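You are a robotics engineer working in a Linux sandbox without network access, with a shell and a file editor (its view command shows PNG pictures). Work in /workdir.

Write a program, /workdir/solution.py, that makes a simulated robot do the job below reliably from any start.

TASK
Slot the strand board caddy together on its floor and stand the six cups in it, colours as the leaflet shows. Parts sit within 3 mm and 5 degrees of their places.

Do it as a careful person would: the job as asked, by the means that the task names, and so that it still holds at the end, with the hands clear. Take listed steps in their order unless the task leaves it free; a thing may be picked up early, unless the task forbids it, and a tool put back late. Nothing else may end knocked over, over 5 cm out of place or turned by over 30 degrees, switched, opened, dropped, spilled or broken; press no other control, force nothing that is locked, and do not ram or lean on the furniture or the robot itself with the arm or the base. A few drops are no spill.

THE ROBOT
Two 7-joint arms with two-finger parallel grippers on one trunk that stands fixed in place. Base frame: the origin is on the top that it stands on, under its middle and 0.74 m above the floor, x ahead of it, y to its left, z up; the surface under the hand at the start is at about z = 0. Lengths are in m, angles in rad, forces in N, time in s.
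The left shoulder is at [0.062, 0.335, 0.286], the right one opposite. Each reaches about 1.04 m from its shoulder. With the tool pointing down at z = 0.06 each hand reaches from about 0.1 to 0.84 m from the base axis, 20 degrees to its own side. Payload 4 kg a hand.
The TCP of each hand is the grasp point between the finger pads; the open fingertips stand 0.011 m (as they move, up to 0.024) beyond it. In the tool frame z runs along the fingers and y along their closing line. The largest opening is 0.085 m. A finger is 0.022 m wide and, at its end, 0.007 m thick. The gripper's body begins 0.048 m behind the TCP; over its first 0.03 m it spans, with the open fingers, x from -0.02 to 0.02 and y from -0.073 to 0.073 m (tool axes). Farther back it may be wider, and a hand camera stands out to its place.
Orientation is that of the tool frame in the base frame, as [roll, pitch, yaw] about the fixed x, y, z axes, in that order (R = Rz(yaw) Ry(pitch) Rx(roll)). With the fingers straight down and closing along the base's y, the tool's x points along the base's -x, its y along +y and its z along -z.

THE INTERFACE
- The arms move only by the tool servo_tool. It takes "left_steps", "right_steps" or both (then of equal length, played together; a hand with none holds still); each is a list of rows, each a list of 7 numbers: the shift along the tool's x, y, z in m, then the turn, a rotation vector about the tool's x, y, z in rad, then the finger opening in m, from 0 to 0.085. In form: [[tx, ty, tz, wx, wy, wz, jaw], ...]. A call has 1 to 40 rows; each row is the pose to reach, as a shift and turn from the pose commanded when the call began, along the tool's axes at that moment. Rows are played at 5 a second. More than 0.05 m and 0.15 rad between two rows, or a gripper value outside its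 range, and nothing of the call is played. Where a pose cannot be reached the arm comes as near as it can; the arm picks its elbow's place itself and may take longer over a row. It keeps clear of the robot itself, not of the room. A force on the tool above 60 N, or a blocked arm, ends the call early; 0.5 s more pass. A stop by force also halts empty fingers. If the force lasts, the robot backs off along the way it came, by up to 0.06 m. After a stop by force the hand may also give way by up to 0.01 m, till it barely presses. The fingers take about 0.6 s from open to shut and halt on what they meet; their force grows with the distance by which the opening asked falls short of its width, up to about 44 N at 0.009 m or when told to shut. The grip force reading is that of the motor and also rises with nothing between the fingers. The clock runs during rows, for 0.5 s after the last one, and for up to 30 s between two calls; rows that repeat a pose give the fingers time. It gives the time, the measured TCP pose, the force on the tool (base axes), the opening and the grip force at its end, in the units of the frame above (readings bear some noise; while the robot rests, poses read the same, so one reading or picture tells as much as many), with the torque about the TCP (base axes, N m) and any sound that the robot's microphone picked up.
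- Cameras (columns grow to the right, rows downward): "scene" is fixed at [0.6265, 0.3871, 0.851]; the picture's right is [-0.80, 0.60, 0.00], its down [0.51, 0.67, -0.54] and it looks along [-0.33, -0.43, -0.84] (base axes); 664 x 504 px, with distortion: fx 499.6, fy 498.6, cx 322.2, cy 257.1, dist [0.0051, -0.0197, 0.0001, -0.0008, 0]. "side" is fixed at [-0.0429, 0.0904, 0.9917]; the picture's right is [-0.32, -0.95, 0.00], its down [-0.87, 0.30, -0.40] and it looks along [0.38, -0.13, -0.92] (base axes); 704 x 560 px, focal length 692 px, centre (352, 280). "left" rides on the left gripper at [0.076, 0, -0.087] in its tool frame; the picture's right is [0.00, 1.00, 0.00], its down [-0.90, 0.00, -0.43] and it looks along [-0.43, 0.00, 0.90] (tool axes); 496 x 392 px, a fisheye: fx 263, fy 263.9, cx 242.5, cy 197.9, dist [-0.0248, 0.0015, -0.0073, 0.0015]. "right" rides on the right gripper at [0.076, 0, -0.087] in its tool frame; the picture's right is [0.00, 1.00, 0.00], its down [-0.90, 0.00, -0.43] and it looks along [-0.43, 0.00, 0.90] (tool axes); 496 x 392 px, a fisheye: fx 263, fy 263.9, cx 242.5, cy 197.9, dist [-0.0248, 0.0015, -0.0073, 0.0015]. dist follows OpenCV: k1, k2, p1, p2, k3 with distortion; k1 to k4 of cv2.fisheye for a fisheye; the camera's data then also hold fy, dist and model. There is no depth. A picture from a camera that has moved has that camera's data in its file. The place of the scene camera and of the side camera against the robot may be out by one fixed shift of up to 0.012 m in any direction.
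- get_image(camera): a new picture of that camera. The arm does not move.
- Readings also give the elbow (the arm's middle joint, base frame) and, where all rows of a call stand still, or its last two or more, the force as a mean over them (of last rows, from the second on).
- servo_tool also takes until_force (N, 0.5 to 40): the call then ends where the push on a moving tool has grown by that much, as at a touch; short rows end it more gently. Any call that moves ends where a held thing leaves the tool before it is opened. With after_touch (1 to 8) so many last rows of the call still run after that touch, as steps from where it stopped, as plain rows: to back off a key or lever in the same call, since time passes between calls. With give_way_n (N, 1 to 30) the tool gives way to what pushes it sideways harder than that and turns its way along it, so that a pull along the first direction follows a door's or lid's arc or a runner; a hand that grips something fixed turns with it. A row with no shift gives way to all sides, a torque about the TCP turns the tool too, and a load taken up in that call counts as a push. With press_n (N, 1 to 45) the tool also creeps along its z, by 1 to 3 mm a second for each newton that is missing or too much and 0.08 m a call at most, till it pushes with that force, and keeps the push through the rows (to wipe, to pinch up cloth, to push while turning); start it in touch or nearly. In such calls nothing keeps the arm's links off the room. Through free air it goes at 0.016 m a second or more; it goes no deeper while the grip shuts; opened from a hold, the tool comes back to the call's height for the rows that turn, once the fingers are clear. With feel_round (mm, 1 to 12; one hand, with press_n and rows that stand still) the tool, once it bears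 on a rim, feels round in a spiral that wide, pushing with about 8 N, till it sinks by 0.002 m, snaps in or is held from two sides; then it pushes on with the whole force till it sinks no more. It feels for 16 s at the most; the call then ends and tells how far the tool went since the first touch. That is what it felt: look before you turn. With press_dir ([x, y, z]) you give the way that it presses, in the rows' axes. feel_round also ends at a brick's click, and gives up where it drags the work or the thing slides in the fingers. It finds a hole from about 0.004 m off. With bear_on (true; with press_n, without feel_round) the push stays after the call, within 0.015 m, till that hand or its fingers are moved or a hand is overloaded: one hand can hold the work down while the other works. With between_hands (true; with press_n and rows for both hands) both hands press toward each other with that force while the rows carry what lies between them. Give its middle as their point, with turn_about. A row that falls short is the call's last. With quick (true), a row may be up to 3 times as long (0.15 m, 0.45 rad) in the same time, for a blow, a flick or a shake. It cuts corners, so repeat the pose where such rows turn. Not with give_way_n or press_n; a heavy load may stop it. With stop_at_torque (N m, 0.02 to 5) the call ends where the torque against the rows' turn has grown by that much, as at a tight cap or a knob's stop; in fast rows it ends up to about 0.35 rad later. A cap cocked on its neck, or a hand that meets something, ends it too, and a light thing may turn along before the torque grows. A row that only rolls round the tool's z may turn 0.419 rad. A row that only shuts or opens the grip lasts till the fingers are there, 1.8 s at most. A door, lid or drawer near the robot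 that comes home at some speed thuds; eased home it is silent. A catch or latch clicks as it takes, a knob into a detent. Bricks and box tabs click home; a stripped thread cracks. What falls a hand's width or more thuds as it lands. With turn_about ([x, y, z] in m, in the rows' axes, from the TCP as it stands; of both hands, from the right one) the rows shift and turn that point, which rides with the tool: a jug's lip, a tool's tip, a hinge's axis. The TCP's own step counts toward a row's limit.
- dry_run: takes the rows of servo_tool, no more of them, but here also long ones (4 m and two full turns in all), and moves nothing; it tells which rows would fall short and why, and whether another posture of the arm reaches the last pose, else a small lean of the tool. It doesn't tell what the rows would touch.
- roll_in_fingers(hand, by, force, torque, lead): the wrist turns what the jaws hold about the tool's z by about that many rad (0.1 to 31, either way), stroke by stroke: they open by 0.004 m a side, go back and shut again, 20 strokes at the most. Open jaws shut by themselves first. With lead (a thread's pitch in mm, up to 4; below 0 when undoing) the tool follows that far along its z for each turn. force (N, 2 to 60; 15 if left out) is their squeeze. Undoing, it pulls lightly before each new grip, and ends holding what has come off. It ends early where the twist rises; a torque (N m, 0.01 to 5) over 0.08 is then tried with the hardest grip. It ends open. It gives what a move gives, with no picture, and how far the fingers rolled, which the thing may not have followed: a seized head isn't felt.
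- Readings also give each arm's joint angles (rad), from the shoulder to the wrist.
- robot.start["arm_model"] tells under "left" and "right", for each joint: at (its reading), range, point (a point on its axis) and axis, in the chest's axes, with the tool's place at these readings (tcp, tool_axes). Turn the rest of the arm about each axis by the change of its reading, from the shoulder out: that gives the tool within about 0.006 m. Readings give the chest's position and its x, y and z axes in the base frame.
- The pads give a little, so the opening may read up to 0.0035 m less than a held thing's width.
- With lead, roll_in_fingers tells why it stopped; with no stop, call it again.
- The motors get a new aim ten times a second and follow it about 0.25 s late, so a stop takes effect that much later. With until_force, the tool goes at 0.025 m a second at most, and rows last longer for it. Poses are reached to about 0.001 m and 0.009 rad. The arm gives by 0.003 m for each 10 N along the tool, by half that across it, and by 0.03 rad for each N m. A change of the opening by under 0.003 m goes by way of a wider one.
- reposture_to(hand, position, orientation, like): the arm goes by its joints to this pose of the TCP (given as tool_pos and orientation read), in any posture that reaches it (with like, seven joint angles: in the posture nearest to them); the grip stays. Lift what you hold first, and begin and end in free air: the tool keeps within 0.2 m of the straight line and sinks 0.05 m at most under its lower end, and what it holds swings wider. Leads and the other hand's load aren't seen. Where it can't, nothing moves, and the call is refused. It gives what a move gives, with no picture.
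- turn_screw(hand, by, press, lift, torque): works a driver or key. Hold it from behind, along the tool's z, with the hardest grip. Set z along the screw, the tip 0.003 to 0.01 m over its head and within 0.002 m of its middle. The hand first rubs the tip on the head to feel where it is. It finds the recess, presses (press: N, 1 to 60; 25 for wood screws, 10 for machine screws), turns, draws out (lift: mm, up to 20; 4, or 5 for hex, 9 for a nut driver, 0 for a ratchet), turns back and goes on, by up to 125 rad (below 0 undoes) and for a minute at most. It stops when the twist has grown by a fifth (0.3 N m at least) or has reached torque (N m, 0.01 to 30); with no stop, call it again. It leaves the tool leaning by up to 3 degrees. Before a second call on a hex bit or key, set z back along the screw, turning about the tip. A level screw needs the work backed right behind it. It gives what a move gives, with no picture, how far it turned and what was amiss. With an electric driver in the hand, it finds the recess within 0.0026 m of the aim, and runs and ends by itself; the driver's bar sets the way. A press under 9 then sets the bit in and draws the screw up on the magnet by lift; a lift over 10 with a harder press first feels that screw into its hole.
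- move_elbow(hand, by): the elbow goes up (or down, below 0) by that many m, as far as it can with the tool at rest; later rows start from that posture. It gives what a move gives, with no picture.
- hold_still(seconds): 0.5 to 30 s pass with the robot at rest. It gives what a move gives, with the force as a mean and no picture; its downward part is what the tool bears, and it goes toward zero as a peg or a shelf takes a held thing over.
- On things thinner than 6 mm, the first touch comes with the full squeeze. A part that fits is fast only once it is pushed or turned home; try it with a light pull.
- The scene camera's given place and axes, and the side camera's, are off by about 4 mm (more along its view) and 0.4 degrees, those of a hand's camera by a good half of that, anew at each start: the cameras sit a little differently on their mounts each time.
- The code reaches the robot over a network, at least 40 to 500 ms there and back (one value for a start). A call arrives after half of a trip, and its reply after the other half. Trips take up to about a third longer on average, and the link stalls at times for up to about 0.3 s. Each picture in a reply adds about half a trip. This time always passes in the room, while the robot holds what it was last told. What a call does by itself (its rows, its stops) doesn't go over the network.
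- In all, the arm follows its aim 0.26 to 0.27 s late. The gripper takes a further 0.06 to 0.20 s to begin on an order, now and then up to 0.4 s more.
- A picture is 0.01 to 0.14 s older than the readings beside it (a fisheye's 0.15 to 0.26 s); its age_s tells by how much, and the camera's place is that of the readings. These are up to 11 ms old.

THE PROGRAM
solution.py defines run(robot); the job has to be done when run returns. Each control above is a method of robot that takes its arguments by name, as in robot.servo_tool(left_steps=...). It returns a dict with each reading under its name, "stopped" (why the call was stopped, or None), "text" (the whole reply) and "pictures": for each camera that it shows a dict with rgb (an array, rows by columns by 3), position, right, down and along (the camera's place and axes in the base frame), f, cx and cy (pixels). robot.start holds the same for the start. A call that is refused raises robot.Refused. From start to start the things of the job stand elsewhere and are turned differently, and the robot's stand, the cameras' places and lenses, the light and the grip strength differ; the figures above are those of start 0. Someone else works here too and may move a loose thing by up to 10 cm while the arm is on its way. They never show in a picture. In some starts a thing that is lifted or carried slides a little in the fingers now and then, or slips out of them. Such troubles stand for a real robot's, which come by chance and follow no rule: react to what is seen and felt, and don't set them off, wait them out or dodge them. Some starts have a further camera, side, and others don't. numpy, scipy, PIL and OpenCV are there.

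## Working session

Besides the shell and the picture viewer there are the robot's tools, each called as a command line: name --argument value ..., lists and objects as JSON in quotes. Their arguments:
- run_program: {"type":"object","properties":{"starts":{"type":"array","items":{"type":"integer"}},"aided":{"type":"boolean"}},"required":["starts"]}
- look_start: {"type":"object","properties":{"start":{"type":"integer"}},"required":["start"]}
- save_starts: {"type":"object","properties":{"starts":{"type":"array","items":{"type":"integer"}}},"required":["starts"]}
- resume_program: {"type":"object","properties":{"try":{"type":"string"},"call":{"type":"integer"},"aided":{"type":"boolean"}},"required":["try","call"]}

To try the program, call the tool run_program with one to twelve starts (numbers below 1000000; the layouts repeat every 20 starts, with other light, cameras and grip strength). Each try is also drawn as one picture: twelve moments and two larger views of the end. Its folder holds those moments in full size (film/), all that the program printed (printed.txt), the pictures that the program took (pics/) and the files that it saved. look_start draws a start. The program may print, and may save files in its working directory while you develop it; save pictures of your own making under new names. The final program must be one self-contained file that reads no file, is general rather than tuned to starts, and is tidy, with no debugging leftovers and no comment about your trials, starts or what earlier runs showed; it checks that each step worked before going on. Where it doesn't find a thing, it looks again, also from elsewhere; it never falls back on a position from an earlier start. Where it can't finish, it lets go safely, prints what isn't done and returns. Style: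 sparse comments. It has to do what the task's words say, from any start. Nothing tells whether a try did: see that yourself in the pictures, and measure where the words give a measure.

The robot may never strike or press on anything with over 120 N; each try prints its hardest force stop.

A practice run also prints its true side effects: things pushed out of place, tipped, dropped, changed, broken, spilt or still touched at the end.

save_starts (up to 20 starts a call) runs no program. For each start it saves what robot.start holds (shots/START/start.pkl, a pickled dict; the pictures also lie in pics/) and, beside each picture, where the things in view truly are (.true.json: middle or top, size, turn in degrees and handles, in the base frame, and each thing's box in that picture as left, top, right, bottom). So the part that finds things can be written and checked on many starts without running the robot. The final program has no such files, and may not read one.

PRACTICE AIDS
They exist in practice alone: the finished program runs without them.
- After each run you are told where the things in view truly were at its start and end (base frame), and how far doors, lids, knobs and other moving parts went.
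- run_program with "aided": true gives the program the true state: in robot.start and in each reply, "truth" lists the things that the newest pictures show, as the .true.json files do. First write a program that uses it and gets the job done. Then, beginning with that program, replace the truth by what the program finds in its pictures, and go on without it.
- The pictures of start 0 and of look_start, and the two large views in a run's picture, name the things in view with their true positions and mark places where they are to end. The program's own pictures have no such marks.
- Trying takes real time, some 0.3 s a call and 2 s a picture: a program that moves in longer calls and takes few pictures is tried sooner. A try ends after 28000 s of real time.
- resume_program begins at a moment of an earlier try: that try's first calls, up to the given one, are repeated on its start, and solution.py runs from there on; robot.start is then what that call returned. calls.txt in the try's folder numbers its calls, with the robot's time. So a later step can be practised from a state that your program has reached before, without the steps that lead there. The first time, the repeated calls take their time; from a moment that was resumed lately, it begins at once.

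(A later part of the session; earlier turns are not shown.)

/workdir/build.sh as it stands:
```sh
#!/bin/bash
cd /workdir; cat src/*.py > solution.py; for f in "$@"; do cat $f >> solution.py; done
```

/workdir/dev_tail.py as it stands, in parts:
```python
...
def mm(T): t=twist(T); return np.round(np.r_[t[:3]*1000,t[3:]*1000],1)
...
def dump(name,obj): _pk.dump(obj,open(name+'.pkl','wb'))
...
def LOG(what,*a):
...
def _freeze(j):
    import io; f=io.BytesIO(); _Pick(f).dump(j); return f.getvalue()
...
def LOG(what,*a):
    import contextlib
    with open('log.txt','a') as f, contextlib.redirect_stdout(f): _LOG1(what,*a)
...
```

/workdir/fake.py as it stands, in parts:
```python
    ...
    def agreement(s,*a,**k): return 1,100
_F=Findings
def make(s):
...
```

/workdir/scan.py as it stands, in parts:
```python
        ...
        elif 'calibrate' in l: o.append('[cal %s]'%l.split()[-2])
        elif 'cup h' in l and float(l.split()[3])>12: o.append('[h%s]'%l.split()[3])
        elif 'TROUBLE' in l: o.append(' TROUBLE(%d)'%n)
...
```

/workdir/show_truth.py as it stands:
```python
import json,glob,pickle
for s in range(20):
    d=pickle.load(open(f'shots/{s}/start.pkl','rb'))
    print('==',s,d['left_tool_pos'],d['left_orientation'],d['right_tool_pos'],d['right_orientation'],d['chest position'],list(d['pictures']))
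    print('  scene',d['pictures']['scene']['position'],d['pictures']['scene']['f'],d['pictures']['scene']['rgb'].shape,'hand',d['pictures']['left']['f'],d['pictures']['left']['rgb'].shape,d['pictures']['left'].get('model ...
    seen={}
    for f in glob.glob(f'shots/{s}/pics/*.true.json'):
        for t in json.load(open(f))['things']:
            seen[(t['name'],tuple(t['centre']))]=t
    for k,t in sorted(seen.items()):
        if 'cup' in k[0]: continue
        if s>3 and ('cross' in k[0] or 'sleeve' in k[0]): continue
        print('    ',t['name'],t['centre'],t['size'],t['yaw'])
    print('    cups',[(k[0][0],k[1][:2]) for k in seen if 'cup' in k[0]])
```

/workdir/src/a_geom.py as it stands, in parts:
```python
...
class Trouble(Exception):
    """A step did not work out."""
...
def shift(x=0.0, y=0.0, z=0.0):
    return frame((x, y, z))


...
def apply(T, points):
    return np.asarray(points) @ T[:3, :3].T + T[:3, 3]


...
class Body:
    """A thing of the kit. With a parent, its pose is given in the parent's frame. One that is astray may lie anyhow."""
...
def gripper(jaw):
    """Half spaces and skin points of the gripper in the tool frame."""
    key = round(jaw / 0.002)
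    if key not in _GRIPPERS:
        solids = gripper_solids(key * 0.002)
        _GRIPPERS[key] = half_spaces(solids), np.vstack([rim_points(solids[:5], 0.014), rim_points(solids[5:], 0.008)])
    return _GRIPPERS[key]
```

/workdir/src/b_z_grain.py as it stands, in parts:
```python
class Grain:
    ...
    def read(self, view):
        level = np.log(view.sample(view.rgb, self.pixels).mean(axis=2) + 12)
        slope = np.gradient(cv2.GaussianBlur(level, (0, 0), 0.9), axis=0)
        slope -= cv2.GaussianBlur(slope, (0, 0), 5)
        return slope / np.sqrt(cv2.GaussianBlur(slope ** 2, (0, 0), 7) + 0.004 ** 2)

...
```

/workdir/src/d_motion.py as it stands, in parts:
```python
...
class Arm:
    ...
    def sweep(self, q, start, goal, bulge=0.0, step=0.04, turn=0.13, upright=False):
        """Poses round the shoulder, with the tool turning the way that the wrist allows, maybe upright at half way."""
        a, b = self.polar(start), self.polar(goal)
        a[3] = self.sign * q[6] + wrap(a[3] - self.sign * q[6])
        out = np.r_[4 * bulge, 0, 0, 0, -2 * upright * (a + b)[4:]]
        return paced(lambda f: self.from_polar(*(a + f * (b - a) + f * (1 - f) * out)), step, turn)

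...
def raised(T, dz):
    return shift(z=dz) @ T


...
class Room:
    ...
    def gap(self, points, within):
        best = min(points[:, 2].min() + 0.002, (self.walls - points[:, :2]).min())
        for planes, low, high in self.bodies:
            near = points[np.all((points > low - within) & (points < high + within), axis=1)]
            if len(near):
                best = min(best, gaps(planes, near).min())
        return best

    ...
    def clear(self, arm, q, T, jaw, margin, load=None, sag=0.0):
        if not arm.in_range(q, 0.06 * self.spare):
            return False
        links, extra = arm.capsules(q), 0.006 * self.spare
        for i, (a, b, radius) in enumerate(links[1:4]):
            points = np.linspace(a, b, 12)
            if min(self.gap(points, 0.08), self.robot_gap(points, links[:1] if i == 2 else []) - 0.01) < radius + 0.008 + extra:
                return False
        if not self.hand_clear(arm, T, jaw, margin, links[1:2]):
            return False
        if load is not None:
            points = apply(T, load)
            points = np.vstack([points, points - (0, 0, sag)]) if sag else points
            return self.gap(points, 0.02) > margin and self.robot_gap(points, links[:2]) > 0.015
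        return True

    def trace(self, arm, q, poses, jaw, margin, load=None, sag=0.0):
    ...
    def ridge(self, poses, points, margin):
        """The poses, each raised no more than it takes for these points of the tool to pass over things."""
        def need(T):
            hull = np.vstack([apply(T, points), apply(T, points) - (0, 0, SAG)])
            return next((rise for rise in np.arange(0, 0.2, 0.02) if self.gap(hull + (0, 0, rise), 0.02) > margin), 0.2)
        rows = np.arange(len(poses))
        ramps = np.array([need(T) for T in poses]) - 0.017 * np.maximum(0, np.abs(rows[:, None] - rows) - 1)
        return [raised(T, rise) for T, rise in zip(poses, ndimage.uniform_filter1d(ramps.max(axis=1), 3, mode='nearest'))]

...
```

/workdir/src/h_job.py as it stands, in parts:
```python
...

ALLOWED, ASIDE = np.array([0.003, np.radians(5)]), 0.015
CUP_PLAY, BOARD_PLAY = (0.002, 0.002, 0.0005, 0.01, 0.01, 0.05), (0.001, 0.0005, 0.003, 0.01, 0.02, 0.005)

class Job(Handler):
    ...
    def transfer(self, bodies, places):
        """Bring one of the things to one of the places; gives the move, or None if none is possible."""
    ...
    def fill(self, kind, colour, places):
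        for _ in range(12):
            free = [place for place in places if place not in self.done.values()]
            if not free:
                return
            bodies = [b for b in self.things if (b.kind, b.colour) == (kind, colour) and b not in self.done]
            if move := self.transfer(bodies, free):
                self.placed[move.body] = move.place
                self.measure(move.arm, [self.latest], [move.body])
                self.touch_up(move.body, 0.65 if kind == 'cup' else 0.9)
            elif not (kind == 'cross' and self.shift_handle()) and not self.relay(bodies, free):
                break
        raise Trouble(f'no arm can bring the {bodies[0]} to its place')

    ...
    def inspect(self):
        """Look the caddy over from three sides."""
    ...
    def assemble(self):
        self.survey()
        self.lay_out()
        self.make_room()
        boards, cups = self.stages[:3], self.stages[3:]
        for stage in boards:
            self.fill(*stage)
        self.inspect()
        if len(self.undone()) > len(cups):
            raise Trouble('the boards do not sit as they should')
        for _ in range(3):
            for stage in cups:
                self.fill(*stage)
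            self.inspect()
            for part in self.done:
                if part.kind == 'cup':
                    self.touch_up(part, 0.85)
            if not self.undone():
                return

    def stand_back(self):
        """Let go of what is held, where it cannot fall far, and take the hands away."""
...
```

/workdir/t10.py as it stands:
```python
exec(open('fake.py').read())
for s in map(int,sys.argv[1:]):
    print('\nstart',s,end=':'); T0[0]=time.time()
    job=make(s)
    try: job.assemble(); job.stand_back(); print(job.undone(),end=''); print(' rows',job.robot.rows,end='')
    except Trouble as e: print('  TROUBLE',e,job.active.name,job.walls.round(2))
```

```bash
cd /workdir; python3 - <<'E'
p='src/d_motion.py'; s=open(p).read()
s=s.replace("""        return [raised(T, rise) for T, rise in zip(poses, ndimage.uniform_filter1d(ramps.max(axis=1), 3, mode='nearest'))]""","""        rises = np.convolve(np.pad(ramps.max(axis=0 + 1), 1, 'edge'), np.ones(3) / 3, 'valid')
        return [raised(T, rise) for T, rise in zip(poses, rises)]""").replace("axis=0 + 1","axis=1")
open(p,'w').write(s)
s=open('fake.py').read()
s=s.replace("_F=Findings","""_g=Job.glide
def glide(s,arm,poses):
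    poses=list(poses)
    if arm.held and poses:
        z=[apply(T@arm.held.local,arm.held.shape.corners)[:,2].min()*1000 for T in poses]; print('<%d %.0f/%.0f>'%(len(z),np.mean(z),max(z)),end='')
    _g(s,arm,poses)
Job.glide=glide
_F=Findings""")
open('fake.py','w').write(s)
E
(OMP_NUM_THREADS=1 timeout 570 python3 t10.py 0 1 2 3 4 5 6 7 8 9 > o1.txt 2>&1 &  OMP_NUM_THREADS=1 timeout 570 python3 t10.py 12 11 10 13 14 15 16 17 18 19 > o2.txt 2>&1; wait); cat o1.txt o2.txt | tr -d '^' | cut -c1-330
```

```text
start 0: Lsi(6)<19 80/99> Lsi(1)<14 60/80> Lcr(2)<12 84/86> Lcr(1)<13 84/86> Lcr(1)<15 88/102> Lha(1)<9 65/80> Lcr(1)<18 89/103> Lha(1)<18 84/86> Rye(3)<23 116/164> Ryep(2)<11 89/100> Rblp(4)<14 101/120> Lrep(4)<18 135/165> Lrep(2)<17 125/166> Rblp(2)<12 87/104>[] rows 2889
start 1: Lsi(5)<16 109/159> Rsi(1)<13 75/93> Rcr(2)<17 84/86> Rcr(1)<17 84/86> Rcr(1)<18 122/163> Rha/0.2(1)<9 65/80> Rcr/0.2(1)<17 84/86> Rha(1)<13 84/86> Rye(3)<16 132/165> Ryep/0.2(2)<14 81/86> Rblp(3)<15 130/166> Rrep(3)<13 81/86> Rrep/0.2(2)<13 90/106> Lblp(1)<19 128/165>[] rows 2797
start 2: Lsi/0.2(5)<15 75/94> Lsi/0.4(1)<14 73/93> Lcr(1)<19 121/163> Lcr/0.2(1)<17 84/86> Rcr(1)<17 84/86> Rha(1)<9 65/80> Rcr(1)<17 84/86> Rha(1)<14 84/86> Rye(2)<16 95/105> Ryep(2)<20 126/166> Rblp(3)<15 97/106> Lrep(2)<14 97/106> Rrep/0.2(1)<13 112/144> Lblp(2)<16 132/166>[] rows 2941
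start 3: Lsi(10)<18 114/161> Rsi(1)<21 111/168> Rcr(2)<16 128/163> Rcr(1)<16 122/163> Rcr(1)<17 120/163> Rha(1)<9 65/79> Rcr(1)<15 84/86> Rha(1)<18 84/86> Rye(3)<21 125/166> Rye(2)<11 81/86> Rblp(2)<21 126/166> Rrep(3)<31 109/165> Rrep/0.2(2)<18 122/166> Rblp(2)<7 91/99>[] rows 2805
start 4: Lsi(16)<12 71/88> Lsi(1)<14 72/93> Lcr(2)<12 84/86> Lcr(1)<12 84/86> Lcr(1)<14 84/86> Lha(1)<9 65/80> Lcr(1)<17 84/86> Lha(1)<12 84/86> Lye(2)<17 129/166> Lyep/0.5(3)<38 75/86> Rblp(3)<15 96/106> Rrep(3)<24 115/166> Rrep(2)<13 81/86> Lblp/0.5(3)<19 120/166>[] rows 2851
start 5: Lsi/0.2(5)<18 116/162> Rsi/0.2(1)<14 72/94> Rcr/0.2(1)<16 95/123> Rcr/0.2(1)<15 106/143> Rcr/0.2(1)<17 125/163> Rha/0.2(1)<9 65/79> Rcr/0.2(1)<15 84/86> Rha/0.2(1)<14 84/86> Rye(3)<15 81/86> Rye(2)<18 126/166> Rblp(4)<14 94/106> Rrep(3)<23 120/166> Rrep(2)<16 132/166> Lblp(2)<8 81/86>[] rows 2794
start 6: Lsi/0.2(6)<13 60/80> Rsi/0.4(2)<32 100/154> Rcr(3)<16 84/86> Rcr/0.2(2)<16 84/86> Lcr(2)<17 94/123> Lha/0.2(3)<11 73/94> Lcr(1)<16 84/86> Lha/0.2(2)<13 84/86> Lyep/0.2(8)<31 109/165> Rye/0.4(6)<13 91/101> Lblp(8)<17 134/166> Lrep/0.2(6)<27 105/165> Rrep(3)<27 118/166> Rblp(3)<21 86/106>[] rows 3049
start 7: Lsi(12)<12 65/81> Lsi(2)<16 82/100> Lcr(4)<11 84/86> Lcr(3)<11 84/86> Lcr(2)<12 84/86> Lha(2)<9 65/80> Lcr(2)<13 84/86> Lha(2)<12 84/86> Rye(7)<17 133/166> Rye(5)<15 89/99> Rblp(6)<19 129/164> Lrep(5)<29 81/86> Rrep(2)<18 123/166> Rblp/0.5(1)<18 81/86>[] rows 2887
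start 8: Lsi(6)<15 70/93> Rsi(1)<13 73/93> Rcr(2)<20 84/86> Rcr/0.2(1)<20 84/86> Lcr(1)<20 111/163> Lha/0.2(1)<11 73/94> Lcr(1)<20 84/86> Lha/0.2(1)<13 84/86> Lye(4)<10 81/86> Lye(2)<21 120/166> Lblp(4)<15 110/155> Rrep(4)<11 94/102> Rrep(2)<20 122/166> Rblp(3)<14 97/106>[] rows 2914
start 9: Rsi/0.2(6)<14 74/94> Rsi/0.2(1)<13 60/80> Rcr(1)<16 84/86> Rcr(1)<16 84/86> Rcr/0.2(1)<16 84/86> Rha/0.4(1)<9 65/80> Lcr(1)<17 91/105> Rha/0.2(1)<13 84/86> Rye(4)<8 89/100> Rye(2)<23 122/166> Rblp(3)<17 90/106> Rrep(4)<19 129/166> Lrep(2)<16 132/166> Lblp(2)<12 113/144>[] rows 2947
start 12: Lsi(11)<19 79/100> Lsi/0.2(1)<15 100/141> Lcr(1)<12 84/86> Lcr(1)<11 84/86> Lcr(1)<11 84/86> Lha(1)<11 73/94> Lcr(1)<15 88/104> Lha(1)<15 114/144> Rye(12)<34 159/233> Lyep(3)<23 113/165> Lyep/0.2(1)<15 130/166> Lblp/0.2(2)<35 110/166> Lrep(4)<13 125/164>  TROUBLE no arm can bring the red cup to its place left [0.68 0.4

start 11: Rsi(7)<17 118/169> Rsi(1)<17 112/160> Rcr(1)<13 84/86> Rcr(1)<12 84/86> Rcr/0.2(1)<17 131/164> Rha/0.2(1)<9 65/79> Rcr/0.2(1)<11 84/86> Rha(1)<14 84/86> Rye(4)<21 124/166> Rye(2)<9 81/86> Rblp(3)<22 121/166> Rrep(4)<10 89/100> Rrep(2)<17 134/165> Rblp/0.2(2)<14 90/106>[] rows 2761
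start 10: Lsi(5)<17 112/160> Rsi(1)<15 73/95> Rcr(2)<16 84/86> Rcr(1)<15 106/143> Rcr(1)<17 130/164> Rha(1)<9 65/79> Rcr(1)<16 84/86> Rha(1)<15 84/86> Rye(3)<15 93/103> Rye(2)<21 128/166> Rblp(3)<13 97/106> Rrep(3)<21 125/166> Lrep(2)<25 113/166> Lblp/0.2(2)<16 132/166>[] rows 2828
start 13: Lsi(6)<16 71/94> Lsi/0.2(1)<13 69/86> Lcr(1)<12 84/86> Lcr(1)<13 84/86> Lcr/0.2(1)<14 84/86> Lha(1)<11 73/94> Lcr(1)<19 90/105> Lha(1)<13 84/86> Rye(3)<11 81/86> Rye(2)<18 135/166> Rblp(3)<8 96/106> Rrep(3)<11 95/104> Lrep(1)<21 121/166> Lblp(2)<13 91/104>[] rows 2798
start 14: Lsi(7)<17 113/170> Lsi(1)<24 113/168> Lcr(1)<26 125/163> Lcr(1)<27 130/164> Lcr(1)<20 116/162> Lha(1)<9 65/80> Lcr(1)<26 84/86> Lha(1)<20 84/86> Lye(4)<12 91/101> Lye(2)<16 132/166> Lblp(3)<14 94/106> Lrep(3)<21 120/166> Rrep(2)<12 92/103> Rblp(2)<12 114/144>[] rows 2887
start 15: Lsi(5)<19 118/164> Rsi(1)<15 75/95> Rcr(1)<18 118/163> Rcr(1)<16 122/163> Rcr(1)<17 126/163> Rha(2)<9 65/79> Rcr(1)<14 84/86> Rha(1)<15 84/86> Rye(7)<15 127/162> Rye(4)<22 128/166> Rblp(7)<13 97/106> Rrep(8)<18 135/166> Rrep(6)<17 129/166> Lblp(3)<29 81/86>[] rows 2864
start 16: Lsi/0.2(9)<17 117/167> Rsi(1)<17 106/154> Rcr(3)<11 84/86> Rcr(2)<12 84/86> Rcr(2)<16 119/164> Rha(2)<9 65/79> Rcr(1)<12 84/86> Rha(2)<13 84/86> Rye(8)<16 95/103> Rye(5)<16 132/166> Rblp(6)<10 92/106> Rrep(6)<21 120/166> Lrep(4)<25 112/116> Lblp(5)<16 118/165>[] rows 2828
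start 17: Lsi(6)<18 119/167> Lsi/0.4(1)<16 72/94> Lcr(2)<22 116/163> Lcr(1)<18 118/163> Lcr/0.2(1)<18 114/163> Lha/0.2(1)<9 65/80> Lcr(1)<18 84/86> Lha/0.2(1)<16 84/86> Lye(5)<16 132/166> Lye(2)<9 90/100> Rblp(3)<19 124/166> Rrep(3)<11 81/86> Lrep(2)<21 127/166> Rblp(3)<18 87/106>[] rows 2963
start 18: Lsi(9)<13 74/92> Rsi(1)<18 109/159> Rcr(2)<18 114/163> Rcr(1)<18 118/163> Rcr(1)<20 123/163> Rha(1)<9 65/80> Rcr(1)<17 84/86> Rha(1)<15 84/86> Rye(3)<13 91/101> Rye(2)<18 126/166> Rblp(2)<15 97/106> Lrep(2)<12 95/106> Rrep/0.5(2)<16 122/166> Rblp/0.7(1)<13 81/86>[] rows 2833
start 19: Lsi/0.2(5)<14 73/92> Rsi/0.2(1)<13 75/93> Rcr(1)<15 84/86> Rcr(1)<15 84/86> Rcr/0.2(1)<18 123/163> Rha(1)<9 65/79> Rcr/0.2(1)<16 84/86> Rha(1)<13 84/86> Rye(3)<18 90/102> Rye(2)<22 119/166> Rblp(2)<18 90/106> Rrep(2)<21 127/166> Lrep(2)<24 120/166> Lblp(2)<31 81/86>[] rows 2835
```

```bash
cd /workdir; cat > t44.py <<'E'
exec(open('fake.py').read())
job=make(12)
try: job.assemble()
except Trouble as e: print(e)
print(mm(job.floor.pose))
for b in job.things:
    if b.kind=='cup': print(b,mm(b.pose),b.parent)
job.robot=None
_pk.dump(_freeze(job),open('ck/f12.pkl','wb'))
E
OMP_NUM_THREADS=1 python3 t44.py | tr -d '^' | cut -c1-400; python3 show_truth.py 2>/dev/null | grep -A12 -E "^(start )?12" | head -20
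```

```text
 Lsi(1797898901)<19 79/100> Lsi/0.2(1)<15 100/141> Lcr(2)<12 84/86> Lcr(2)<11 84/86> Lcr(1)<11 84/86> Lha(2)<11 73/94> Lcr(1)<15 88/104> Lha(1)<15 114/144> Rye(15)<34 159/233> Lyep(3)<23 113/165> Lyep/0.2(1)<15 130/166> Lblp/0.2(2)<35 110/166> Lrep(4)<13 125/164>no arm can bring the red cup to its place
[ 157.  -149.    12.     0.     0.  3106.7]
red cup [ 221.1 -119.7   12.     0.     0.  3106.7] floor
red cup [ 411.  -380.     0.     0.     0.  -471.2] None
yellow cup [  158.1  -117.5    12.     -0.     -0.  -1605.7] floor
yellow cup [ 155.9 -180.5   12.     0.     0.   -34.9] floor
blue cup [ 174. -447.    0.    0.    0. 2618.] None
blue cup [ 218.9 -182.7   12.     0.     0.  1535.9] floorTraceback (most recent call last):
  File "/workdir/t44.py", line 9, in <module>
    _pk.dump(_freeze(job),open('ck/f12.pkl','wb'))
             ~~~~~~~^^^^^
  File "<string>", line 2299, in _freeze
_pickle.PicklingError: Can't pickle <class '__main__.Findings'>: it's not the same object as __main__.Findings
```

```bash
cd /workdir; python3 - <<'E'
p='src/h_job.py'; s=open(p).read()
s=s.replace("np.radians(5)]), 0.015\n","np.radians(5)]), 0.005\n")
open(p,'w').write(s)
p='src/d_motion.py'; s=open(p).read()
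s=s.replace("""            if load is not None:
                yield self.ridge([start] + arm.sweep(q, start, goal, bulge, *pace, upright), np.vstack([gripper(jaw)[1], load]), margin)
""","""            if load is not None:
                points = np.vstack([gripper(jaw)[1], load])
                ends = [goal] + [shift(0.012 * np.cos(a), 0.012 * np.sin(a)) @ goal for a in np.arange(8) * np.pi / 4]
                end = max(ends, key=lambda T: min(margin + 0.001, self.gap(apply(T, points), 0.02)))
                yield self.ridge([start] + arm.sweep(q, start, end, bulge, *pace, upright), points, margin)
""")
open(p,'w').write(s)
E
(OMP_NUM_THREADS=1 timeout 570 python3 t10.py 0 1 2 3 4 5 6 7 8 9 > o1.txt 2>&1 &  OMP_NUM_THREADS=1 timeout 570 python3 t10.py 12 11 10 13 14 15 16 17 18 19 > o2.txt 2>&1; wait); cat o1.txt o2.txt | tr -d '^' | sed -E 's/\([0-9]+\)//g; s/: .*ha[^ ]* [^ ]* (.[yr])/: \1/' | cut -c1-230
```

```text
start 0: Rye<22 114/164> Ryep<12 89/100> Rblp<14 101/120> Lrep<18 135/165> Lrep<17 125/166> Rblp<13 82/86>[] rows 2882
start 1: Rye<16 132/165> Ryep/0.2<17 82/86> Rblp<15 130/166> Rrep<14 82/86> Rrep/0.2<13 90/106> Lblp<19 128/165>[] rows 2795
start 2: Rye<17 95/105> Ryep<21 128/166> Rblp<15 97/106> Lrep<14 95/105> Rrep/0.2<13 112/144> Lblp<16 132/166>[] rows 2936
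start 3: Rye<21 125/166> Rye<13 82/86> Rblp<21 126/166> Rrep<31 108/165> Rrep/0.2<18 122/166> Rblp<8 90/99>[] rows 2802
start 4: Lye<17 129/166> Lyep/0.5<40 75/86> Rblp<15 96/106> Rrep<24 115/166> Rrep<14 82/86> Lblp/0.5<19 120/166>[] rows 2848
start 5: Rye<16 81/86> Rye<18 131/166> Rblp<14 94/106> Rrep<23 120/166> Rrep<16 132/166> Lblp<10 82/86>[] rows 2792
start 6: Lyep/0.2<30 103/145> Rye/0.4<15 90/101> Lblp<17 134/166> Lrep/0.2<27 105/165> Rrep<27 118/166> Rblp<21 85/105>[] rows 3045
start 7: Rye<17 133/166> Rye<17 88/99> Rblp<20 127/164> Lrep<31 81/86> Rrep<18 117/166> Rblp/0.5<20 82/86>[] rows 2888
start 8: Lye<12 82/86> Lye<21 120/166> Lblp<17 108/155> Rrep<13 94/103> Rrep<20 122/166> Rblp<14 97/106>[] rows 2914
start 9: Rye<9 89/100> Rye<23 122/166> Rblp<17 89/105> Rrep<19 129/166> Lrep<16 132/166> Lblp<10 103/124>[] rows 2940
start 12: Lyep/0.2<17 85/101> Rye<24 117/165> Rblp/0.2<10 82/86> Rrep<9 82/86> Rre<13 50/73> Lrep<18 135/165> Rblp/0.5<25 117/165>[] rows 2974
start 11: Rye<21 124/166> Rye<10 82/86> Rblp<22 121/166> Rrep<12 89/100> Rrep<18 135/165> Rblp/0.2<14 90/106>[] rows 2758
start 10: Rye<17 92/103> Rye<21 128/166> Rblp<14 97/106> Rrep<22 123/166> Lrep<25 113/166> Lblp/0.2<16 132/166>[] rows 2824
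start 13: Rye<13 82/86> Rye<18 135/166> Rblp<8 96/106> Rrep<12 87/100> Lrep<21 118/166> Lblp<14 86/100>[] rows 2796
start 14: Lye<14 90/101> Lye<16 132/166> Lblp<14 91/106> Lrep<21 120/166> Rrep<14 89/103> Rblp<10 103/124>[] rows 2884
start 15: Rye<14 123/161> Rye<22 128/166> Rblp<13 95/106> Rrep<19 133/166> Rrep<17 129/166> Lblp<31 81/86>[] rows 2861
start 16: Rye<17 94/103> Rye<16 132/166> Rblp<10 92/106> Rrep<21 116/166> Lrep<30 167/186> Lblp<16 118/165>[] rows 2828
start 17: Lye<16 132/166> Lye<11 89/100> Rblp<19 124/166> Rrep<13 82/86> Lrep<21 127/166> Rblp<18 85/105>[] rows 2960
start 18: Rye<14 90/101> Rye<18 126/166> Rblp<15 97/106> Lrep<12 95/106> Rrep/0.5<16 117/166> Rblp/0.7<14 81/86>[] rows 2829
start 19: Rye<19 90/102> Rye<22 119/166> Rblp<18 90/106> Rrep<22 126/166> Lrep<24 120/166> Lblp<42 172/186>[] rows 2842
```

```bash
cd /workdir; python3 - <<'E'
p='src/h_job.py'; s=open(p).read()
s=s.replace("""            for stage in cups:
                self.fill(*stage)
            self.inspect()
""","""            for stage in cups:
                try:
                    self.fill(*stage)
                except Trouble as trouble:
                    if any(arm.held for arm in self.arms):
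                        raise
                    print(f'Going on, though {trouble}.')
                    LOG('trouble', trouble)
            self.inspect()
""")
s=s.replace("""            if move := self.transfer(bodies, free):
                self.placed""","""            if not bodies:
                raise Trouble(f'a {Body(kind, None, colour=colour)} is missing')
            if move := self.transfer(bodies, free):
                self.placed""")
open(p,'w').write(s)
E
sed -i "s/elif 'cup h' in l and/elif ' cup h ' in l and 'NOTE' not in l and 'TROUBLE' not in l and/" scan.py; cat scan.py; ./build.sh dev_tail.py; cp -r src bak/src_019
```

```text
import sys,re,glob
for d in sorted(glob.glob('/workdir/runs/%s*'%sys.argv[1])):
    L=open(d+'/log.txt').read().split('\n'); o=[]; n=0; cur=''
    for l in L:
        if ' == ' in l: w=l.split(); o.append(' '+w[2][0].upper()+w[3][:2]); n=0; cup='cup' in l
        elif 'peck' in l: n+=1
        elif ' home h' in l: o.append('%d'%n if n else '+'); n=0
        elif 'SLID' in l:
            v=[float(x) for x in re.findall(r'-?[\d.]+',l)]
            if abs(v[1])>2.2 or v[3]<0.4 or (not cup): o.append('(%.0f,%.0f,%.0f m%.1f)'%tuple(v))
        elif 'STOP' in l: o.append('[STOP]')
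        elif 'amiss' in l: o.append('[amiss %s]'%l.split()[2])
        elif 'refind' in l: o.append('[ref %s]'%','.join(l.split('[')[1].split()[:2]))
        elif 'differ' in l: o.append('[q]')
        elif 'calibrate' in l: o.append('[cal %s]'%l.split()[-2])
        elif ' cup h ' in l and 'NOTE' not in l and 'TROUBLE' not in l and float(l.split()[3])>12: o.append('[h%s]'%l.split()[3])
        elif 'TROUBLE' in l: o.append(' TROUBLE(%d)'%n)
        elif 'NOTE' in l: o.append('[%s]'%l.split('NOTE')[1].strip()[:40])
    print(d.split('_')[-1],''.join(o))
```

run_program --starts '[20,21,22,23,24,25,26,27,28,29]'

```text
start 20: the program ran to its end; ended at 830 s after 303 calls; force stops 0; side effects: none; picture: runs/019_start20/film.png
truly, at the start (base frame, m): caddy floor middle [0.215, -0.099, 0.006], turned -10.0 degrees; caddy side middle [0.305, 0.167, 0.034], turned -87.0 degrees; caddy side middle [0.412, 0.173, 0.034], turned -87.0 degrees; cross board middle [0.341, 0.169, 0.028], turned -87.0 degrees; cross board middle [0.377, 0.171, 0.028], turned -87.0 degrees; cross board middle [0.448, 0.174, 0.028], turned -87.0 degrees; cross board middle [0.484, 0.176, 0.028], turned -87.0 degrees; handle board middle [0.52, 0.178, 0.066], turned -87.0 degrees; red parts cup middle [0.45, -0.012, 0.031], turned -160.0 degrees; red parts cup middle [0.352, -0.28, 0.031], turned -129.0 degrees; yellow parts cup middle [0.523, -0.374, 0.031], turned -163.0 degrees; yellow parts cup middle [0.297, -0.401, 0.031], turned -74.0 degrees; blue parts cup middle [0.502, -0.25, 0.031], turned 157.0 degrees; blue parts cup middle [0.413, -0.142, 0.031], turned -156.0 degrees; slotted board holder middle [0.412, 0.173, 0.011], turned -87.0 degrees;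 spacer sleeve middle [0.385, -0.465, 0.011], turned -90.0 degrees
truly, at the end (base frame, m): caddy floor middle [0.215, -0.1, 0.006], turned -10.0 degrees; caddy side middle [0.226, -0.038, 0.029], turned -10.0 degrees; caddy side middle [0.204, -0.162, 0.029], turned 170.0 degrees; cross board middle [0.308, -0.116, 0.034], turned -100.0 degrees; cross board middle [0.246, -0.106, 0.034], turned -100.0 degrees; cross board middle [0.184, -0.095, 0.034], turned -100.0 degrees; cross board middle [0.122, -0.085, 0.034], turned -100.0 degrees; handle board middle [0.215, -0.101, 0.072], turned 170.0 degrees; red parts cup middle [0.148, -0.121, 0.043], turned 170.0 degrees; red parts cup middle [0.284, -0.08, 0.043], turned 170.0 degrees; yellow parts cup middle [0.22, -0.069, 0.043], turned -99.0 degrees; yellow parts cup middle [0.21, -0.131, 0.043], turned -10.0 degrees; blue parts cup middle [0.272, -0.142, 0.043], turned 170.0 degrees; blue parts cup middle [0.159, -0.058, 0.043], turned -100.0 degrees; flanged bush middle [0.25, -0.475, 0.015], turned -90.0 degrees; slotted board holder middle [0.412, 0.173, 0.011], turned -87.0 degrees
The caddy is together and the six cups stand in it.

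start 21: the program ran to its end; ended at 856 s after 299 calls; force stops 0; side effects: none; picture: runs/019_start21/film.png
truly, at the start (base frame, m): caddy floor middle [0.375, -0.048, 0.006], turned 79.0 degrees; caddy side middle [0.249, 0.245, 0.034], turned -94.0 degrees; caddy side middle [0.357, 0.238, 0.034], turned -94.0 degrees; cross board middle [0.285, 0.243, 0.028], turned -94.0 degrees; cross board middle [0.321, 0.24, 0.028], turned -94.0 degrees; cross board middle [0.393, 0.235, 0.028], turned -94.0 degrees; cross board middle [0.429, 0.233, 0.028], turned -94.0 degrees; handle board middle [0.465, 0.23, 0.066], turned -94.0 degrees; red parts cup middle [0.437, -0.41, 0.031], turned 43.0 degrees; red parts cup middle [0.127, -0.116, 0.031], turned 116.0 degrees; yellow parts cup middle [0.301, -0.227, 0.031], turned -161.0 degrees; yellow parts cup middle [0.251, -0.356, 0.031], turned 126.0 degrees; blue parts cup middle [0.44, -0.292, 0.031], turned 30.0 degrees; blue parts cup middle [0.136, -0.248, 0.031], turned -160.0 degrees; caddy leaflet middle [0.61, -0.074, 0.133], turned -91.0 degrees; slotted board holder middle [0.357, 0.238, 0.011], turned -94.0 degrees
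truly, at the end (base frame, m): caddy floor middle [0.374, -0.048, 0.006], turned 80.0 degrees; caddy side middle [0.312, -0.038, 0.029], turned -100.0 degrees; caddy side middle [0.436, -0.06, 0.029], turned -100.0 degrees; cross board middle [0.357, -0.142, 0.034], turned 170.0 degrees; cross board middle [0.368, -0.08, 0.034], turned 170.0 degrees; cross board middle [0.38, -0.018, 0.034], turned 170.0 degrees; cross board middle [0.391, 0.044, 0.034], turned 170.0 degrees; handle board middle [0.374, -0.049, 0.072], turned -100.0 degrees; red parts cup middle [0.394, -0.117, 0.043], turned 80.0 degrees; red parts cup middle [0.353, 0.019, 0.043], turned 170.0 degrees; yellow parts cup middle [0.343, -0.044, 0.043], turned -100.0 degrees; yellow parts cup middle [0.404, -0.054, 0.043], turned 170.0 degrees; blue parts cup middle [0.332, -0.105, 0.043], turned 80.0 degrees; blue parts cup middle [0.417, 0.008, 0.043], turned -100.0 degrees; caddy leaflet middle [0.61, -0.074, 0.133], turned -91.0 degrees; slotted board holder middle [0.356, 0.237, 0.011], turned -94.0 degrees
The caddy is together and the six cups stand in it.

start 22: the program ran to its end; ended at 866 s after 298 calls; force stops 0; side effects: none; picture: runs/019_start22/film.png
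truly, at the start (base frame, m): caddy floor middle [0.315, -0.15, 0.006], turned -90.0 degrees; caddy side middle [0.159, 0.162, 0.034], turned -87.0 degrees; caddy side middle [0.267, 0.168, 0.034], turned -87.0 degrees; cross board middle [0.195, 0.164, 0.028], turned -87.0 degrees; cross board middle [0.231, 0.166, 0.028], turned -87.0 degrees; cross board middle [0.303, 0.17, 0.028], turned -87.0 degrees; cross board middle [0.339, 0.173, 0.028], turned -87.0 degrees; handle board middle [0.375, 0.175, 0.066], turned -87.0 degrees; red parts cup middle [0.171, -0.203, 0.031], turned -60.0 degrees; red parts cup middle [0.254, -0.382, 0.031], turned -91.0 degrees; yellow parts cup middle [0.404, -0.523, 0.031], turned 57.0 degrees; yellow parts cup middle [0.267, -0.463, 0.031], turned -77.0 degrees; blue parts cup middle [0.444, -0.218, 0.031], turned 93.0 degrees; blue parts cup middle [0.457, -0.371, 0.031], turned -22.0 degrees; caddy leaflet middle [0.598, -0.088, 0.133], turned -92.0 degrees; slotted board holder middle [0.267, 0.168, 0.011], turned -87.0 degrees
truly, at the end (base frame, m): caddy floor middle [0.315, -0.151, 0.006], turned -90.0 degrees; caddy side middle [0.252, -0.151, 0.029], turned -90.0 degrees; caddy side middle [0.378, -0.152, 0.029], turned -90.0 degrees; cross board middle [0.315, -0.12, 0.034], turned 179.0 degrees; cross board middle [0.314, -0.246, 0.034], turned 179.0 degrees; cross board middle [0.314, -0.183, 0.034], turned 179.0 degrees; cross board middle [0.315, -0.057, 0.034], turned 179.0 degrees; handle board middle [0.315, -0.152, 0.072], turned -90.0 degrees; red parts cup middle [0.283, -0.088, 0.043], turned -90.0 degrees; red parts cup middle [0.347, -0.215, 0.043], turned -90.0 degrees; yellow parts cup middle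 [0.347, -0.151, 0.043], turned 90.0 degrees; yellow parts cup middle [0.282, -0.151, 0.043], turned -1.0 degrees; blue parts cup middle [0.283, -0.213, 0.043], turned 90.0 degrees; blue parts cup middle [0.348, -0.089, 0.043], turned 0.0 degrees; caddy leaflet middle [0.598, -0.088, 0.133], turned -92.0 degrees; slotted board holder middle [0.268, 0.168, 0.011], turned -87.0 degrees
The caddy is together and the six cups stand in it.

start 23: the program ran to its end; ended at 858 s after 291 calls; force stops 0; side effects: none; picture: runs/019_start23/film.png
truly, at the start (base frame, m): caddy floor middle [0.415, -0.224, 0.006], turned -17.0 degrees; caddy side middle [0.148, 0.127, 0.034], turned -106.0 degrees; caddy side middle [0.252, 0.098, 0.034], turned -106.0 degrees; cross board middle [0.183, 0.117, 0.028], turned -106.0 degrees; cross board middle [0.217, 0.107, 0.028], turned -106.0 degrees; cross board middle [0.287, 0.088, 0.028], turned -106.0 degrees; cross board middle [0.321, 0.078, 0.028], turned -106.0 degrees; handle board middle [0.356, 0.068, 0.066], turned -106.0 degrees; red parts cup middle [0.209, -0.11, 0.031], turned 138.0 degrees; red parts cup middle [0.231, -0.394, 0.031], turned 144.0 degrees; yellow parts cup middle [0.352, -0.423, 0.031], turned 17.0 degrees; yellow parts cup middle [0.284, -0.517, 0.031], turned -168.0 degrees; blue parts cup middle [0.466, -0.387, 0.031], turned 89.0 degrees; blue parts cup middle [0.376, -0.538, 0.031], turned 132.0 degrees; slotted board holder middle [0.252, 0.098, 0.011], turned -106.0 degrees; spacer sleeve middle [0.385, -0.615, 0.011], turned -90.0 degrees
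truly, at the end (base frame, m): caddy floor middle [0.412, -0.224, 0.006], turned -16.0 degrees; caddy side middle [0.394, -0.284, 0.029], turned 164.0 degrees; caddy side middle [0.43, -0.164, 0.029], turned -16.0 degrees; cross board middle [0.442, -0.233, 0.034], turned -106.0 degrees; cross board middle [0.381, -0.215, 0.034], turned -106.0 degrees; cross board middle [0.321, -0.197, 0.034], turned -106.0 degrees; cross board middle [0.502, -0.251, 0.034], turned -106.0 degrees; handle board middle [0.411, -0.224, 0.072], turned 163.0 degrees; red parts cup middle [0.342, -0.237, 0.043], turned -16.0 degrees; red parts cup middle [0.482, -0.212, 0.043], turned 163.0 degrees; yellow parts cup middle [0.421, -0.193, 0.043], turned 74.0 degrees; yellow parts cup middle [0.404, -0.254, 0.043], turned -107.0 degrees; blue parts cup middle [0.463, -0.273, 0.043], turned 74.0 degrees; blue parts cup middle [0.361, -0.176, 0.043], turned 164.0 degrees; caddy leaflet middle [0.672, -0.236, 0.133], turned -88.0 degrees
The caddy is together and the six cups stand in it.

start 24: the program ran to its end; ended at 847 s after 305 calls; force stops 0; side effects: none; picture: runs/019_start24/film.png
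truly, at the start (base frame, m): caddy floor middle [0.339, -0.183, 0.006], turned -103.0 degrees; caddy side middle [0.244, 0.091, 0.034], turned -73.0 degrees; caddy side middle [0.347, 0.123, 0.034], turned -73.0 degrees; cross board middle [0.278, 0.102, 0.028], turned -73.0 degrees; cross board middle [0.312, 0.113, 0.028], turned -73.0 degrees; cross board middle [0.381, 0.134, 0.028], turned -73.0 degrees; cross board middle [0.415, 0.145, 0.028], turned -73.0 degrees; handle board middle [0.45, 0.156, 0.066], turned -73.0 degrees; red parts cup middle [0.288, -0.53, 0.031], turned -53.0 degrees; red parts cup middle [0.581, -0.464, 0.031], turned 8.0 degrees; yellow parts cup middle [0.093, -0.188, 0.031], turned -104.0 degrees; yellow parts cup middle [0.161, -0.392, 0.031], turned -154.0 degrees; blue parts cup middle [0.48, -0.375, 0.031], turned -86.0 degrees; blue parts cup middle [0.323, -0.429, 0.031], turned 117.0 degrees; slotted board holder middle [0.347, 0.123, 0.011], turned -73.0 degrees; spacer sleeve middle [0.385, -0.615, 0.011], turned -90.0 degrees
truly, at the end (base frame, m): caddy floor middle [0.338, -0.183, 0.006], turned -103.0 degrees; caddy side middle [0.399, -0.197, 0.029], turned -103.0 degrees; caddy side middle [0.277, -0.168, 0.029], turned -103.0 degrees; cross board middle [0.36, -0.09, 0.034], turned -13.0 degrees; cross board middle [0.346, -0.152, 0.034], turned -13.0 degrees; cross board middle [0.331, -0.213, 0.034], turned -13.0 degrees; cross board middle [0.317, -0.274, 0.034], turned -13.0 degrees; handle board middle [0.339, -0.182, 0.072], turned -103.0 degrees; red parts cup middle [0.355, -0.251, 0.043], turned -13.0 degrees; red parts cup middle [0.32, -0.116, 0.043], turned 77.0 degrees; yellow parts cup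 middle [0.306, -0.177, 0.043], turned -103.0 degrees; yellow parts cup middle [0.369, -0.19, 0.043], turned -103.0 degrees; blue parts cup middle [0.383, -0.129, 0.043], turned -13.0 degrees; blue parts cup middle [0.293, -0.238, 0.043], turned 167.0 degrees; caddy leaflet middle [0.67, -0.192, 0.133], turned -91.0 degrees; slotted board holder middle [0.347, 0.124, 0.011], turned -73.0 degrees
The caddy is together and the six cups stand in it.

start 25: the program ran to its end; ended at 792 s after 293 calls; force stops 0; side effects: none; picture: runs/019_start25/film.png
truly, at the start (base frame, m): caddy floor middle [0.338, 0.013, 0.006], turned -95.0 degrees; caddy side middle [0.206, 0.332, 0.034], turned -103.0 degrees; caddy side middle [0.311, 0.307, 0.034], turned -103.0 degrees; cross board middle [0.241, 0.324, 0.028], turned -103.0 degrees; cross board middle [0.276, 0.315, 0.028], turned -103.0 degrees; cross board middle [0.346, 0.298, 0.028], turned -103.0 degrees; cross board middle [0.381, 0.29, 0.028], turned -103.0 degrees; handle board middle [0.416, 0.282, 0.066], turned -103.0 degrees; red parts cup middle [0.157, -0.057, 0.031], turned 54.0 degrees; red parts cup middle [0.428, -0.327, 0.031], turned -82.0 degrees; yellow parts cup middle [0.538, -0.316, 0.031], turned 94.0 degrees; yellow parts cup middle [0.334, -0.267, 0.031], turned -165.0 degrees; blue parts cup middle [0.437, -0.213, 0.031], turned -107.0 degrees; blue parts cup middle [0.225, -0.218, 0.031], turned -111.0 degrees; caddy leaflet middle [0.625, -0.003, 0.133], turned -82.0 degrees; slotted board holder middle [0.311, 0.307, 0.011], turned -103.0 degrees
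truly, at the end (base frame, m): caddy floor middle [0.338, 0.012, 0.006], turned -95.0 degrees; caddy side middle [0.276, 0.018, 0.029], turned -95.0 degrees; caddy side middle [0.401, 0.007, 0.029], turned -95.0 degrees; cross board middle [0.331, -0.081, 0.034], turned 175.0 degrees; cross board middle [0.336, -0.019, 0.034], turned 175.0 degrees; cross board middle [0.341, 0.044, 0.034], turned 175.0 degrees; cross board middle [0.346, 0.107, 0.034], turned 175.0 degrees; handle board middle [0.338, 0.013, 0.072], turned -95.0 degrees; red parts cup middle [0.313, 0.078, 0.043], turned -4.0 degrees; red parts cup middle [0.365, -0.053, 0.043], turned -5.0 degrees; yellow parts cup middle [0.308, 0.014, 0.043], turned 175.0 degrees; yellow parts cup middle [0.371, 0.009, 0.043], turned 175.0 degrees; blue parts cup middle [0.303, -0.049, 0.043], turned -95.0 degrees; blue parts cup middle [0.375, 0.072, 0.043], turned -94.0 degrees; caddy leaflet middle [0.625, -0.003, 0.133], turned -82.0 degrees; slotted board holder middle [0.311, 0.307, 0.011], turned -103.0 degrees
The caddy is together and the six cups stand in it.

start 26: the program ran to its end; ended at 1049 s after 365 calls; force stops 0; side effects: none; picture: runs/019_start26/film.png
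truly, at the start (base frame, m): caddy floor middle [0.203, -0.154, 0.006], turned 100.0 degrees; caddy side middle [0.15, 0.16, 0.034], turned -82.0 degrees; caddy side middle [0.257, 0.175, 0.034], turned -82.0 degrees; cross board middle [0.186, 0.165, 0.028], turned -82.0 degrees; cross board middle [0.222, 0.17, 0.028], turned -82.0 degrees; cross board middle [0.293, 0.18, 0.028], turned -82.0 degrees; cross board middle [0.329, 0.185, 0.028], turned -82.0 degrees; handle board middle [0.364, 0.189, 0.066], turned -82.0 degrees; red parts cup middle [0.302, -0.361, 0.031], turned -38.0 degrees; red parts cup middle [0.268, -0.497, 0.031], turned -113.0 degrees; yellow parts cup middle [0.177, -0.446, 0.031], turned -19.0 degrees; yellow parts cup middle [0.175, -0.34, 0.031], turned -12.0 degrees; blue parts cup middle [0.374, -0.196, 0.031], turned -144.0 degrees; blue parts cup middle [0.429, -0.496, 0.031], turned -41.0 degrees; caddy leaflet middle [0.563, -0.11, 0.133], turned -90.0 degrees; spacer sleeve middle [0.285, -0.565, 0.011], turned -90.0 degrees
truly, at the end (base frame, m): caddy floor middle [0.202, -0.155, 0.006], turned 100.0 degrees; caddy side middle [0.139, -0.166, 0.029], turned 100.0 degrees; caddy side middle [0.263, -0.144, 0.029], turned -80.0 degrees; cross board middle [0.184, -0.062, 0.034], turned -170.0 degrees; cross board middle [0.196, -0.124, 0.034], turned -170.0 degrees; cross board middle [0.218, -0.248, 0.034], turned -170.0 degrees; cross board middle [0.207, -0.186, 0.034], turned -170.0 degrees; handle board middle [0.201, -0.154, 0.072], turned 100.0 degrees; red parts cup middle [0.245, -0.212, 0.043], turned 11.0 degrees; red parts cup middle [0.16, -0.099, 0.043], turned 10.0 degrees; yellow parts cup middle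 [0.17, -0.162, 0.043], turned 11.0 degrees; yellow parts cup middle [0.234, -0.149, 0.043], turned -80.0 degrees; blue parts cup middle [0.221, -0.087, 0.043], turned -170.0 degrees; blue parts cup middle [0.182, -0.223, 0.043], turned 11.0 degrees; slotted board holder middle [0.258, 0.175, 0.011], turned -82.0 degrees; caddy leaflet middle [0.563, -0.11, 0.133], turned -90.0 degrees
The caddy is together and the six cups stand in it.

start 27: the program ran to its end; ended at 878 s after 321 calls; force stops 0; side effects: none; picture: runs/019_start27/film.png
truly, at the start (base frame, m): caddy floor middle [0.327, -0.161, 0.006], turned -20.0 degrees; caddy side middle [0.271, 0.106, 0.034], turned -82.0 degrees; caddy side middle [0.378, 0.122, 0.034], turned -82.0 degrees; cross board middle [0.307, 0.111, 0.028], turned -82.0 degrees; cross board middle [0.342, 0.116, 0.028], turned -82.0 degrees; cross board middle [0.414, 0.127, 0.028], turned -82.0 degrees; cross board middle [0.449, 0.132, 0.028], turned -82.0 degrees; handle board middle [0.485, 0.137, 0.066], turned -82.0 degrees; red parts cup middle [0.196, -0.375, 0.031], turned -28.0 degrees; red parts cup middle [0.359, -0.428, 0.031], turned 18.0 degrees; yellow parts cup middle [0.413, -0.338, 0.031], turned -149.0 degrees; yellow parts cup middle [0.381, -0.525, 0.031], turned -61.0 degrees; blue parts cup middle [0.515, -0.358, 0.031], turned 172.0 degrees; blue parts cup middle [0.08, -0.49, 0.031], turned 159.0 degrees; caddy leaflet middle [0.679, -0.19, 0.133], turned -89.0 degrees; spacer sleeve middle [0.385, -0.615, 0.011], turned -90.0 degrees
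truly, at the end (base frame, m): caddy floor middle [0.326, -0.159, 0.006], turned -19.0 degrees; caddy side middle [0.347, -0.099, 0.029], turned -19.0 degrees; caddy side middle [0.305, -0.218, 0.029], turned -19.0 degrees; cross board middle [0.236, -0.127, 0.034], turned -109.0 degrees; cross board middle [0.296, -0.148, 0.034], turned -109.0 degrees; cross board middle [0.355, -0.169, 0.034], turned -109.0 degrees; cross board middle [0.415, -0.19, 0.034], turned -109.0 degrees; handle board middle [0.326, -0.158, 0.072], turned -19.0 degrees; red parts cup middle [0.258, -0.168, 0.043], turned 161.0 degrees; red parts cup middle [0.396, -0.148, 0.043], turned 71.0 degrees; yellow parts cup middle [0.336, -0.129, 0.043], turned -109.0 degrees; yellow parts cup middle [0.315, -0.188, 0.043], turned -20.0 degrees; blue parts cup middle [0.276, -0.108, 0.043], turned -110.0 degrees; blue parts cup middle [0.374, -0.21, 0.043], turned 161.0 degrees; caddy leaflet middle [0.679, -0.19, 0.133], turned -89.0 degrees; slotted board holder middle [0.377, 0.122, 0.011], turned -82.0 degrees
The caddy is together and the six cups stand in it.

start 28: the program ran to its end; ended at 894 s after 305 calls; force stops 0; side effects: none; picture: runs/019_start28/film.png
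truly, at the start (base frame, m): caddy floor middle [0.386, -0.037, 0.006], turned 86.0 degrees; caddy side middle [0.241, 0.257, 0.034], turned -69.0 degrees; caddy side middle [0.342, 0.296, 0.034], turned -69.0 degrees; cross board middle [0.275, 0.27, 0.028], turned -69.0 degrees; cross board middle [0.309, 0.283, 0.028], turned -69.0 degrees; cross board middle [0.376, 0.308, 0.028], turned -69.0 degrees; cross board middle [0.41, 0.321, 0.028], turned -69.0 degrees; handle board middle [0.443, 0.334, 0.066], turned -69.0 degrees; red parts cup middle [0.534, -0.29, 0.031], turned 157.0 degrees; red parts cup middle [0.401, -0.332, 0.031], turned 61.0 degrees; yellow parts cup middle [0.2, 0.014, 0.031], turned 37.0 degrees; yellow parts cup middle [0.053, -0.17, 0.031], turned 173.0 degrees; blue parts cup middle [0.429, -0.239, 0.031], turned 151.0 degrees; blue parts cup middle [0.096, -0.03, 0.031], turned 163.0 degrees; slotted board holder middle [0.342, 0.296, 0.011], turned -69.0 degrees; caddy leaflet middle [0.636, 0.078, 0.133], turned -87.0 degrees
truly, at the end (base frame, m): caddy floor middle [0.388, -0.038, 0.006], turned 86.0 degrees; caddy side middle [0.325, -0.033, 0.029], turned -94.0 degrees; caddy side middle [0.451, -0.042, 0.029], turned -94.0 degrees; cross board middle [0.381, -0.132, 0.034], turned 176.0 degrees; cross board middle [0.386, -0.069, 0.034], turned 176.0 degrees; cross board middle [0.39, -0.006, 0.034], turned 176.0 degrees; cross board middle [0.394, 0.057, 0.034], turned 176.0 degrees; handle board middle [0.387, -0.037, 0.072], turned -94.0 degrees; red parts cup middle [0.415, -0.103, 0.043], turned 176.0 degrees; red parts cup middle [0.361, 0.027, 0.043], turned 86.0 degrees; yellow parts cup middle [0.42, -0.04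, 0.043], turned 86.0 degrees; yellow parts cup middle [0.357, -0.037, 0.043], turned 176.0 degrees; blue parts cup middle [0.424, 0.022, 0.043], turned 176.0 degrees; blue parts cup middle [0.352, -0.099, 0.043], turned 176.0 degrees; caddy leaflet middle [0.636, 0.078, 0.133], turned -87.0 degrees; spacer sleeve middle [0.385, -0.415, 0.011], turned -90.0 degrees
The caddy is together and the six cups stand in it.

start 29: the program ran to its end; ended at 894 s after 302 calls; force stops 0; side effects: none; picture: runs/019_start29/film.png
truly, at the start (base frame, m): caddy floor middle [0.233, -0.027, 0.006], turned -88.0 degrees; caddy side middle [0.19, 0.288, 0.034], turned -91.0 degrees; caddy side middle [0.298, 0.286, 0.034], turned -91.0 degrees; cross board middle [0.226, 0.287, 0.028], turned -91.0 degrees; cross board middle [0.262, 0.287, 0.028], turned -91.0 degrees; cross board middle [0.334, 0.286, 0.028], turned -91.0 degrees; cross board middle [0.37, 0.286, 0.028], turned -91.0 degrees; handle board middle [0.406, 0.285, 0.066], turned -91.0 degrees; red parts cup middle [0.041, -0.119, 0.031], turned -140.0 degrees; red parts cup middle [0.336, -0.216, 0.031], turned 42.0 degrees; yellow parts cup middle [0.394, -0.012, 0.031], turned 81.0 degrees; yellow parts cup middle [0.441, -0.39, 0.031], turned 91.0 degrees; blue parts cup middle [0.491, -0.241, 0.031], turned -8.0 degrees; blue parts cup middle [0.212, -0.247, 0.031], turned -102.0 degrees; slotted board holder middle [0.298, 0.286, 0.011], turned -91.0 degrees; caddy leaflet middle [0.568, 0.02, 0.133], turned -92.0 degrees
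truly, at the end (base frame, m): caddy floor middle [0.234, -0.026, 0.006], turned -88.0 degrees; caddy side middle [0.297, -0.023, 0.029], turned -88.0 degrees; caddy side middle [0.171, -0.027, 0.029], turned -88.0 degrees; cross board middle [0.235, -0.057, 0.034], turned -178.0 degrees; cross board middle [0.233, 0.006, 0.034], turned -178.0 degrees; cross board middle [0.231, 0.069, 0.034], turned -178.0 degrees; cross board middle [0.237, -0.12, 0.034], turned -178.0 degrees; handle board middle [0.234, -0.025, 0.072], turned -88.0 degrees; red parts cup middle [0.267, -0.088, 0.043], turned -88.0 degrees; red parts cup middle [0.201, 0.037, 0.043], turned 92.0 degrees; yellow parts cup middle [0.265, -0.024, 0.043], turned 92.0 degrees; yellow parts cup middle [0.203, -0.027, 0.043], turned -178.0 degrees; blue parts cup middle [0.264, 0.039, 0.043], turned 92.0 degrees; blue parts cup middle [0.204, -0.089, 0.043], turned -87.0 degrees; caddy leaflet middle [0.568, 0.02, 0.133], turned -92.0 degrees; slotted board holder middle [0.298, 0.286, 0.011], turned -91.0 degrees
The caddy is together and the six cups stand in it.
```

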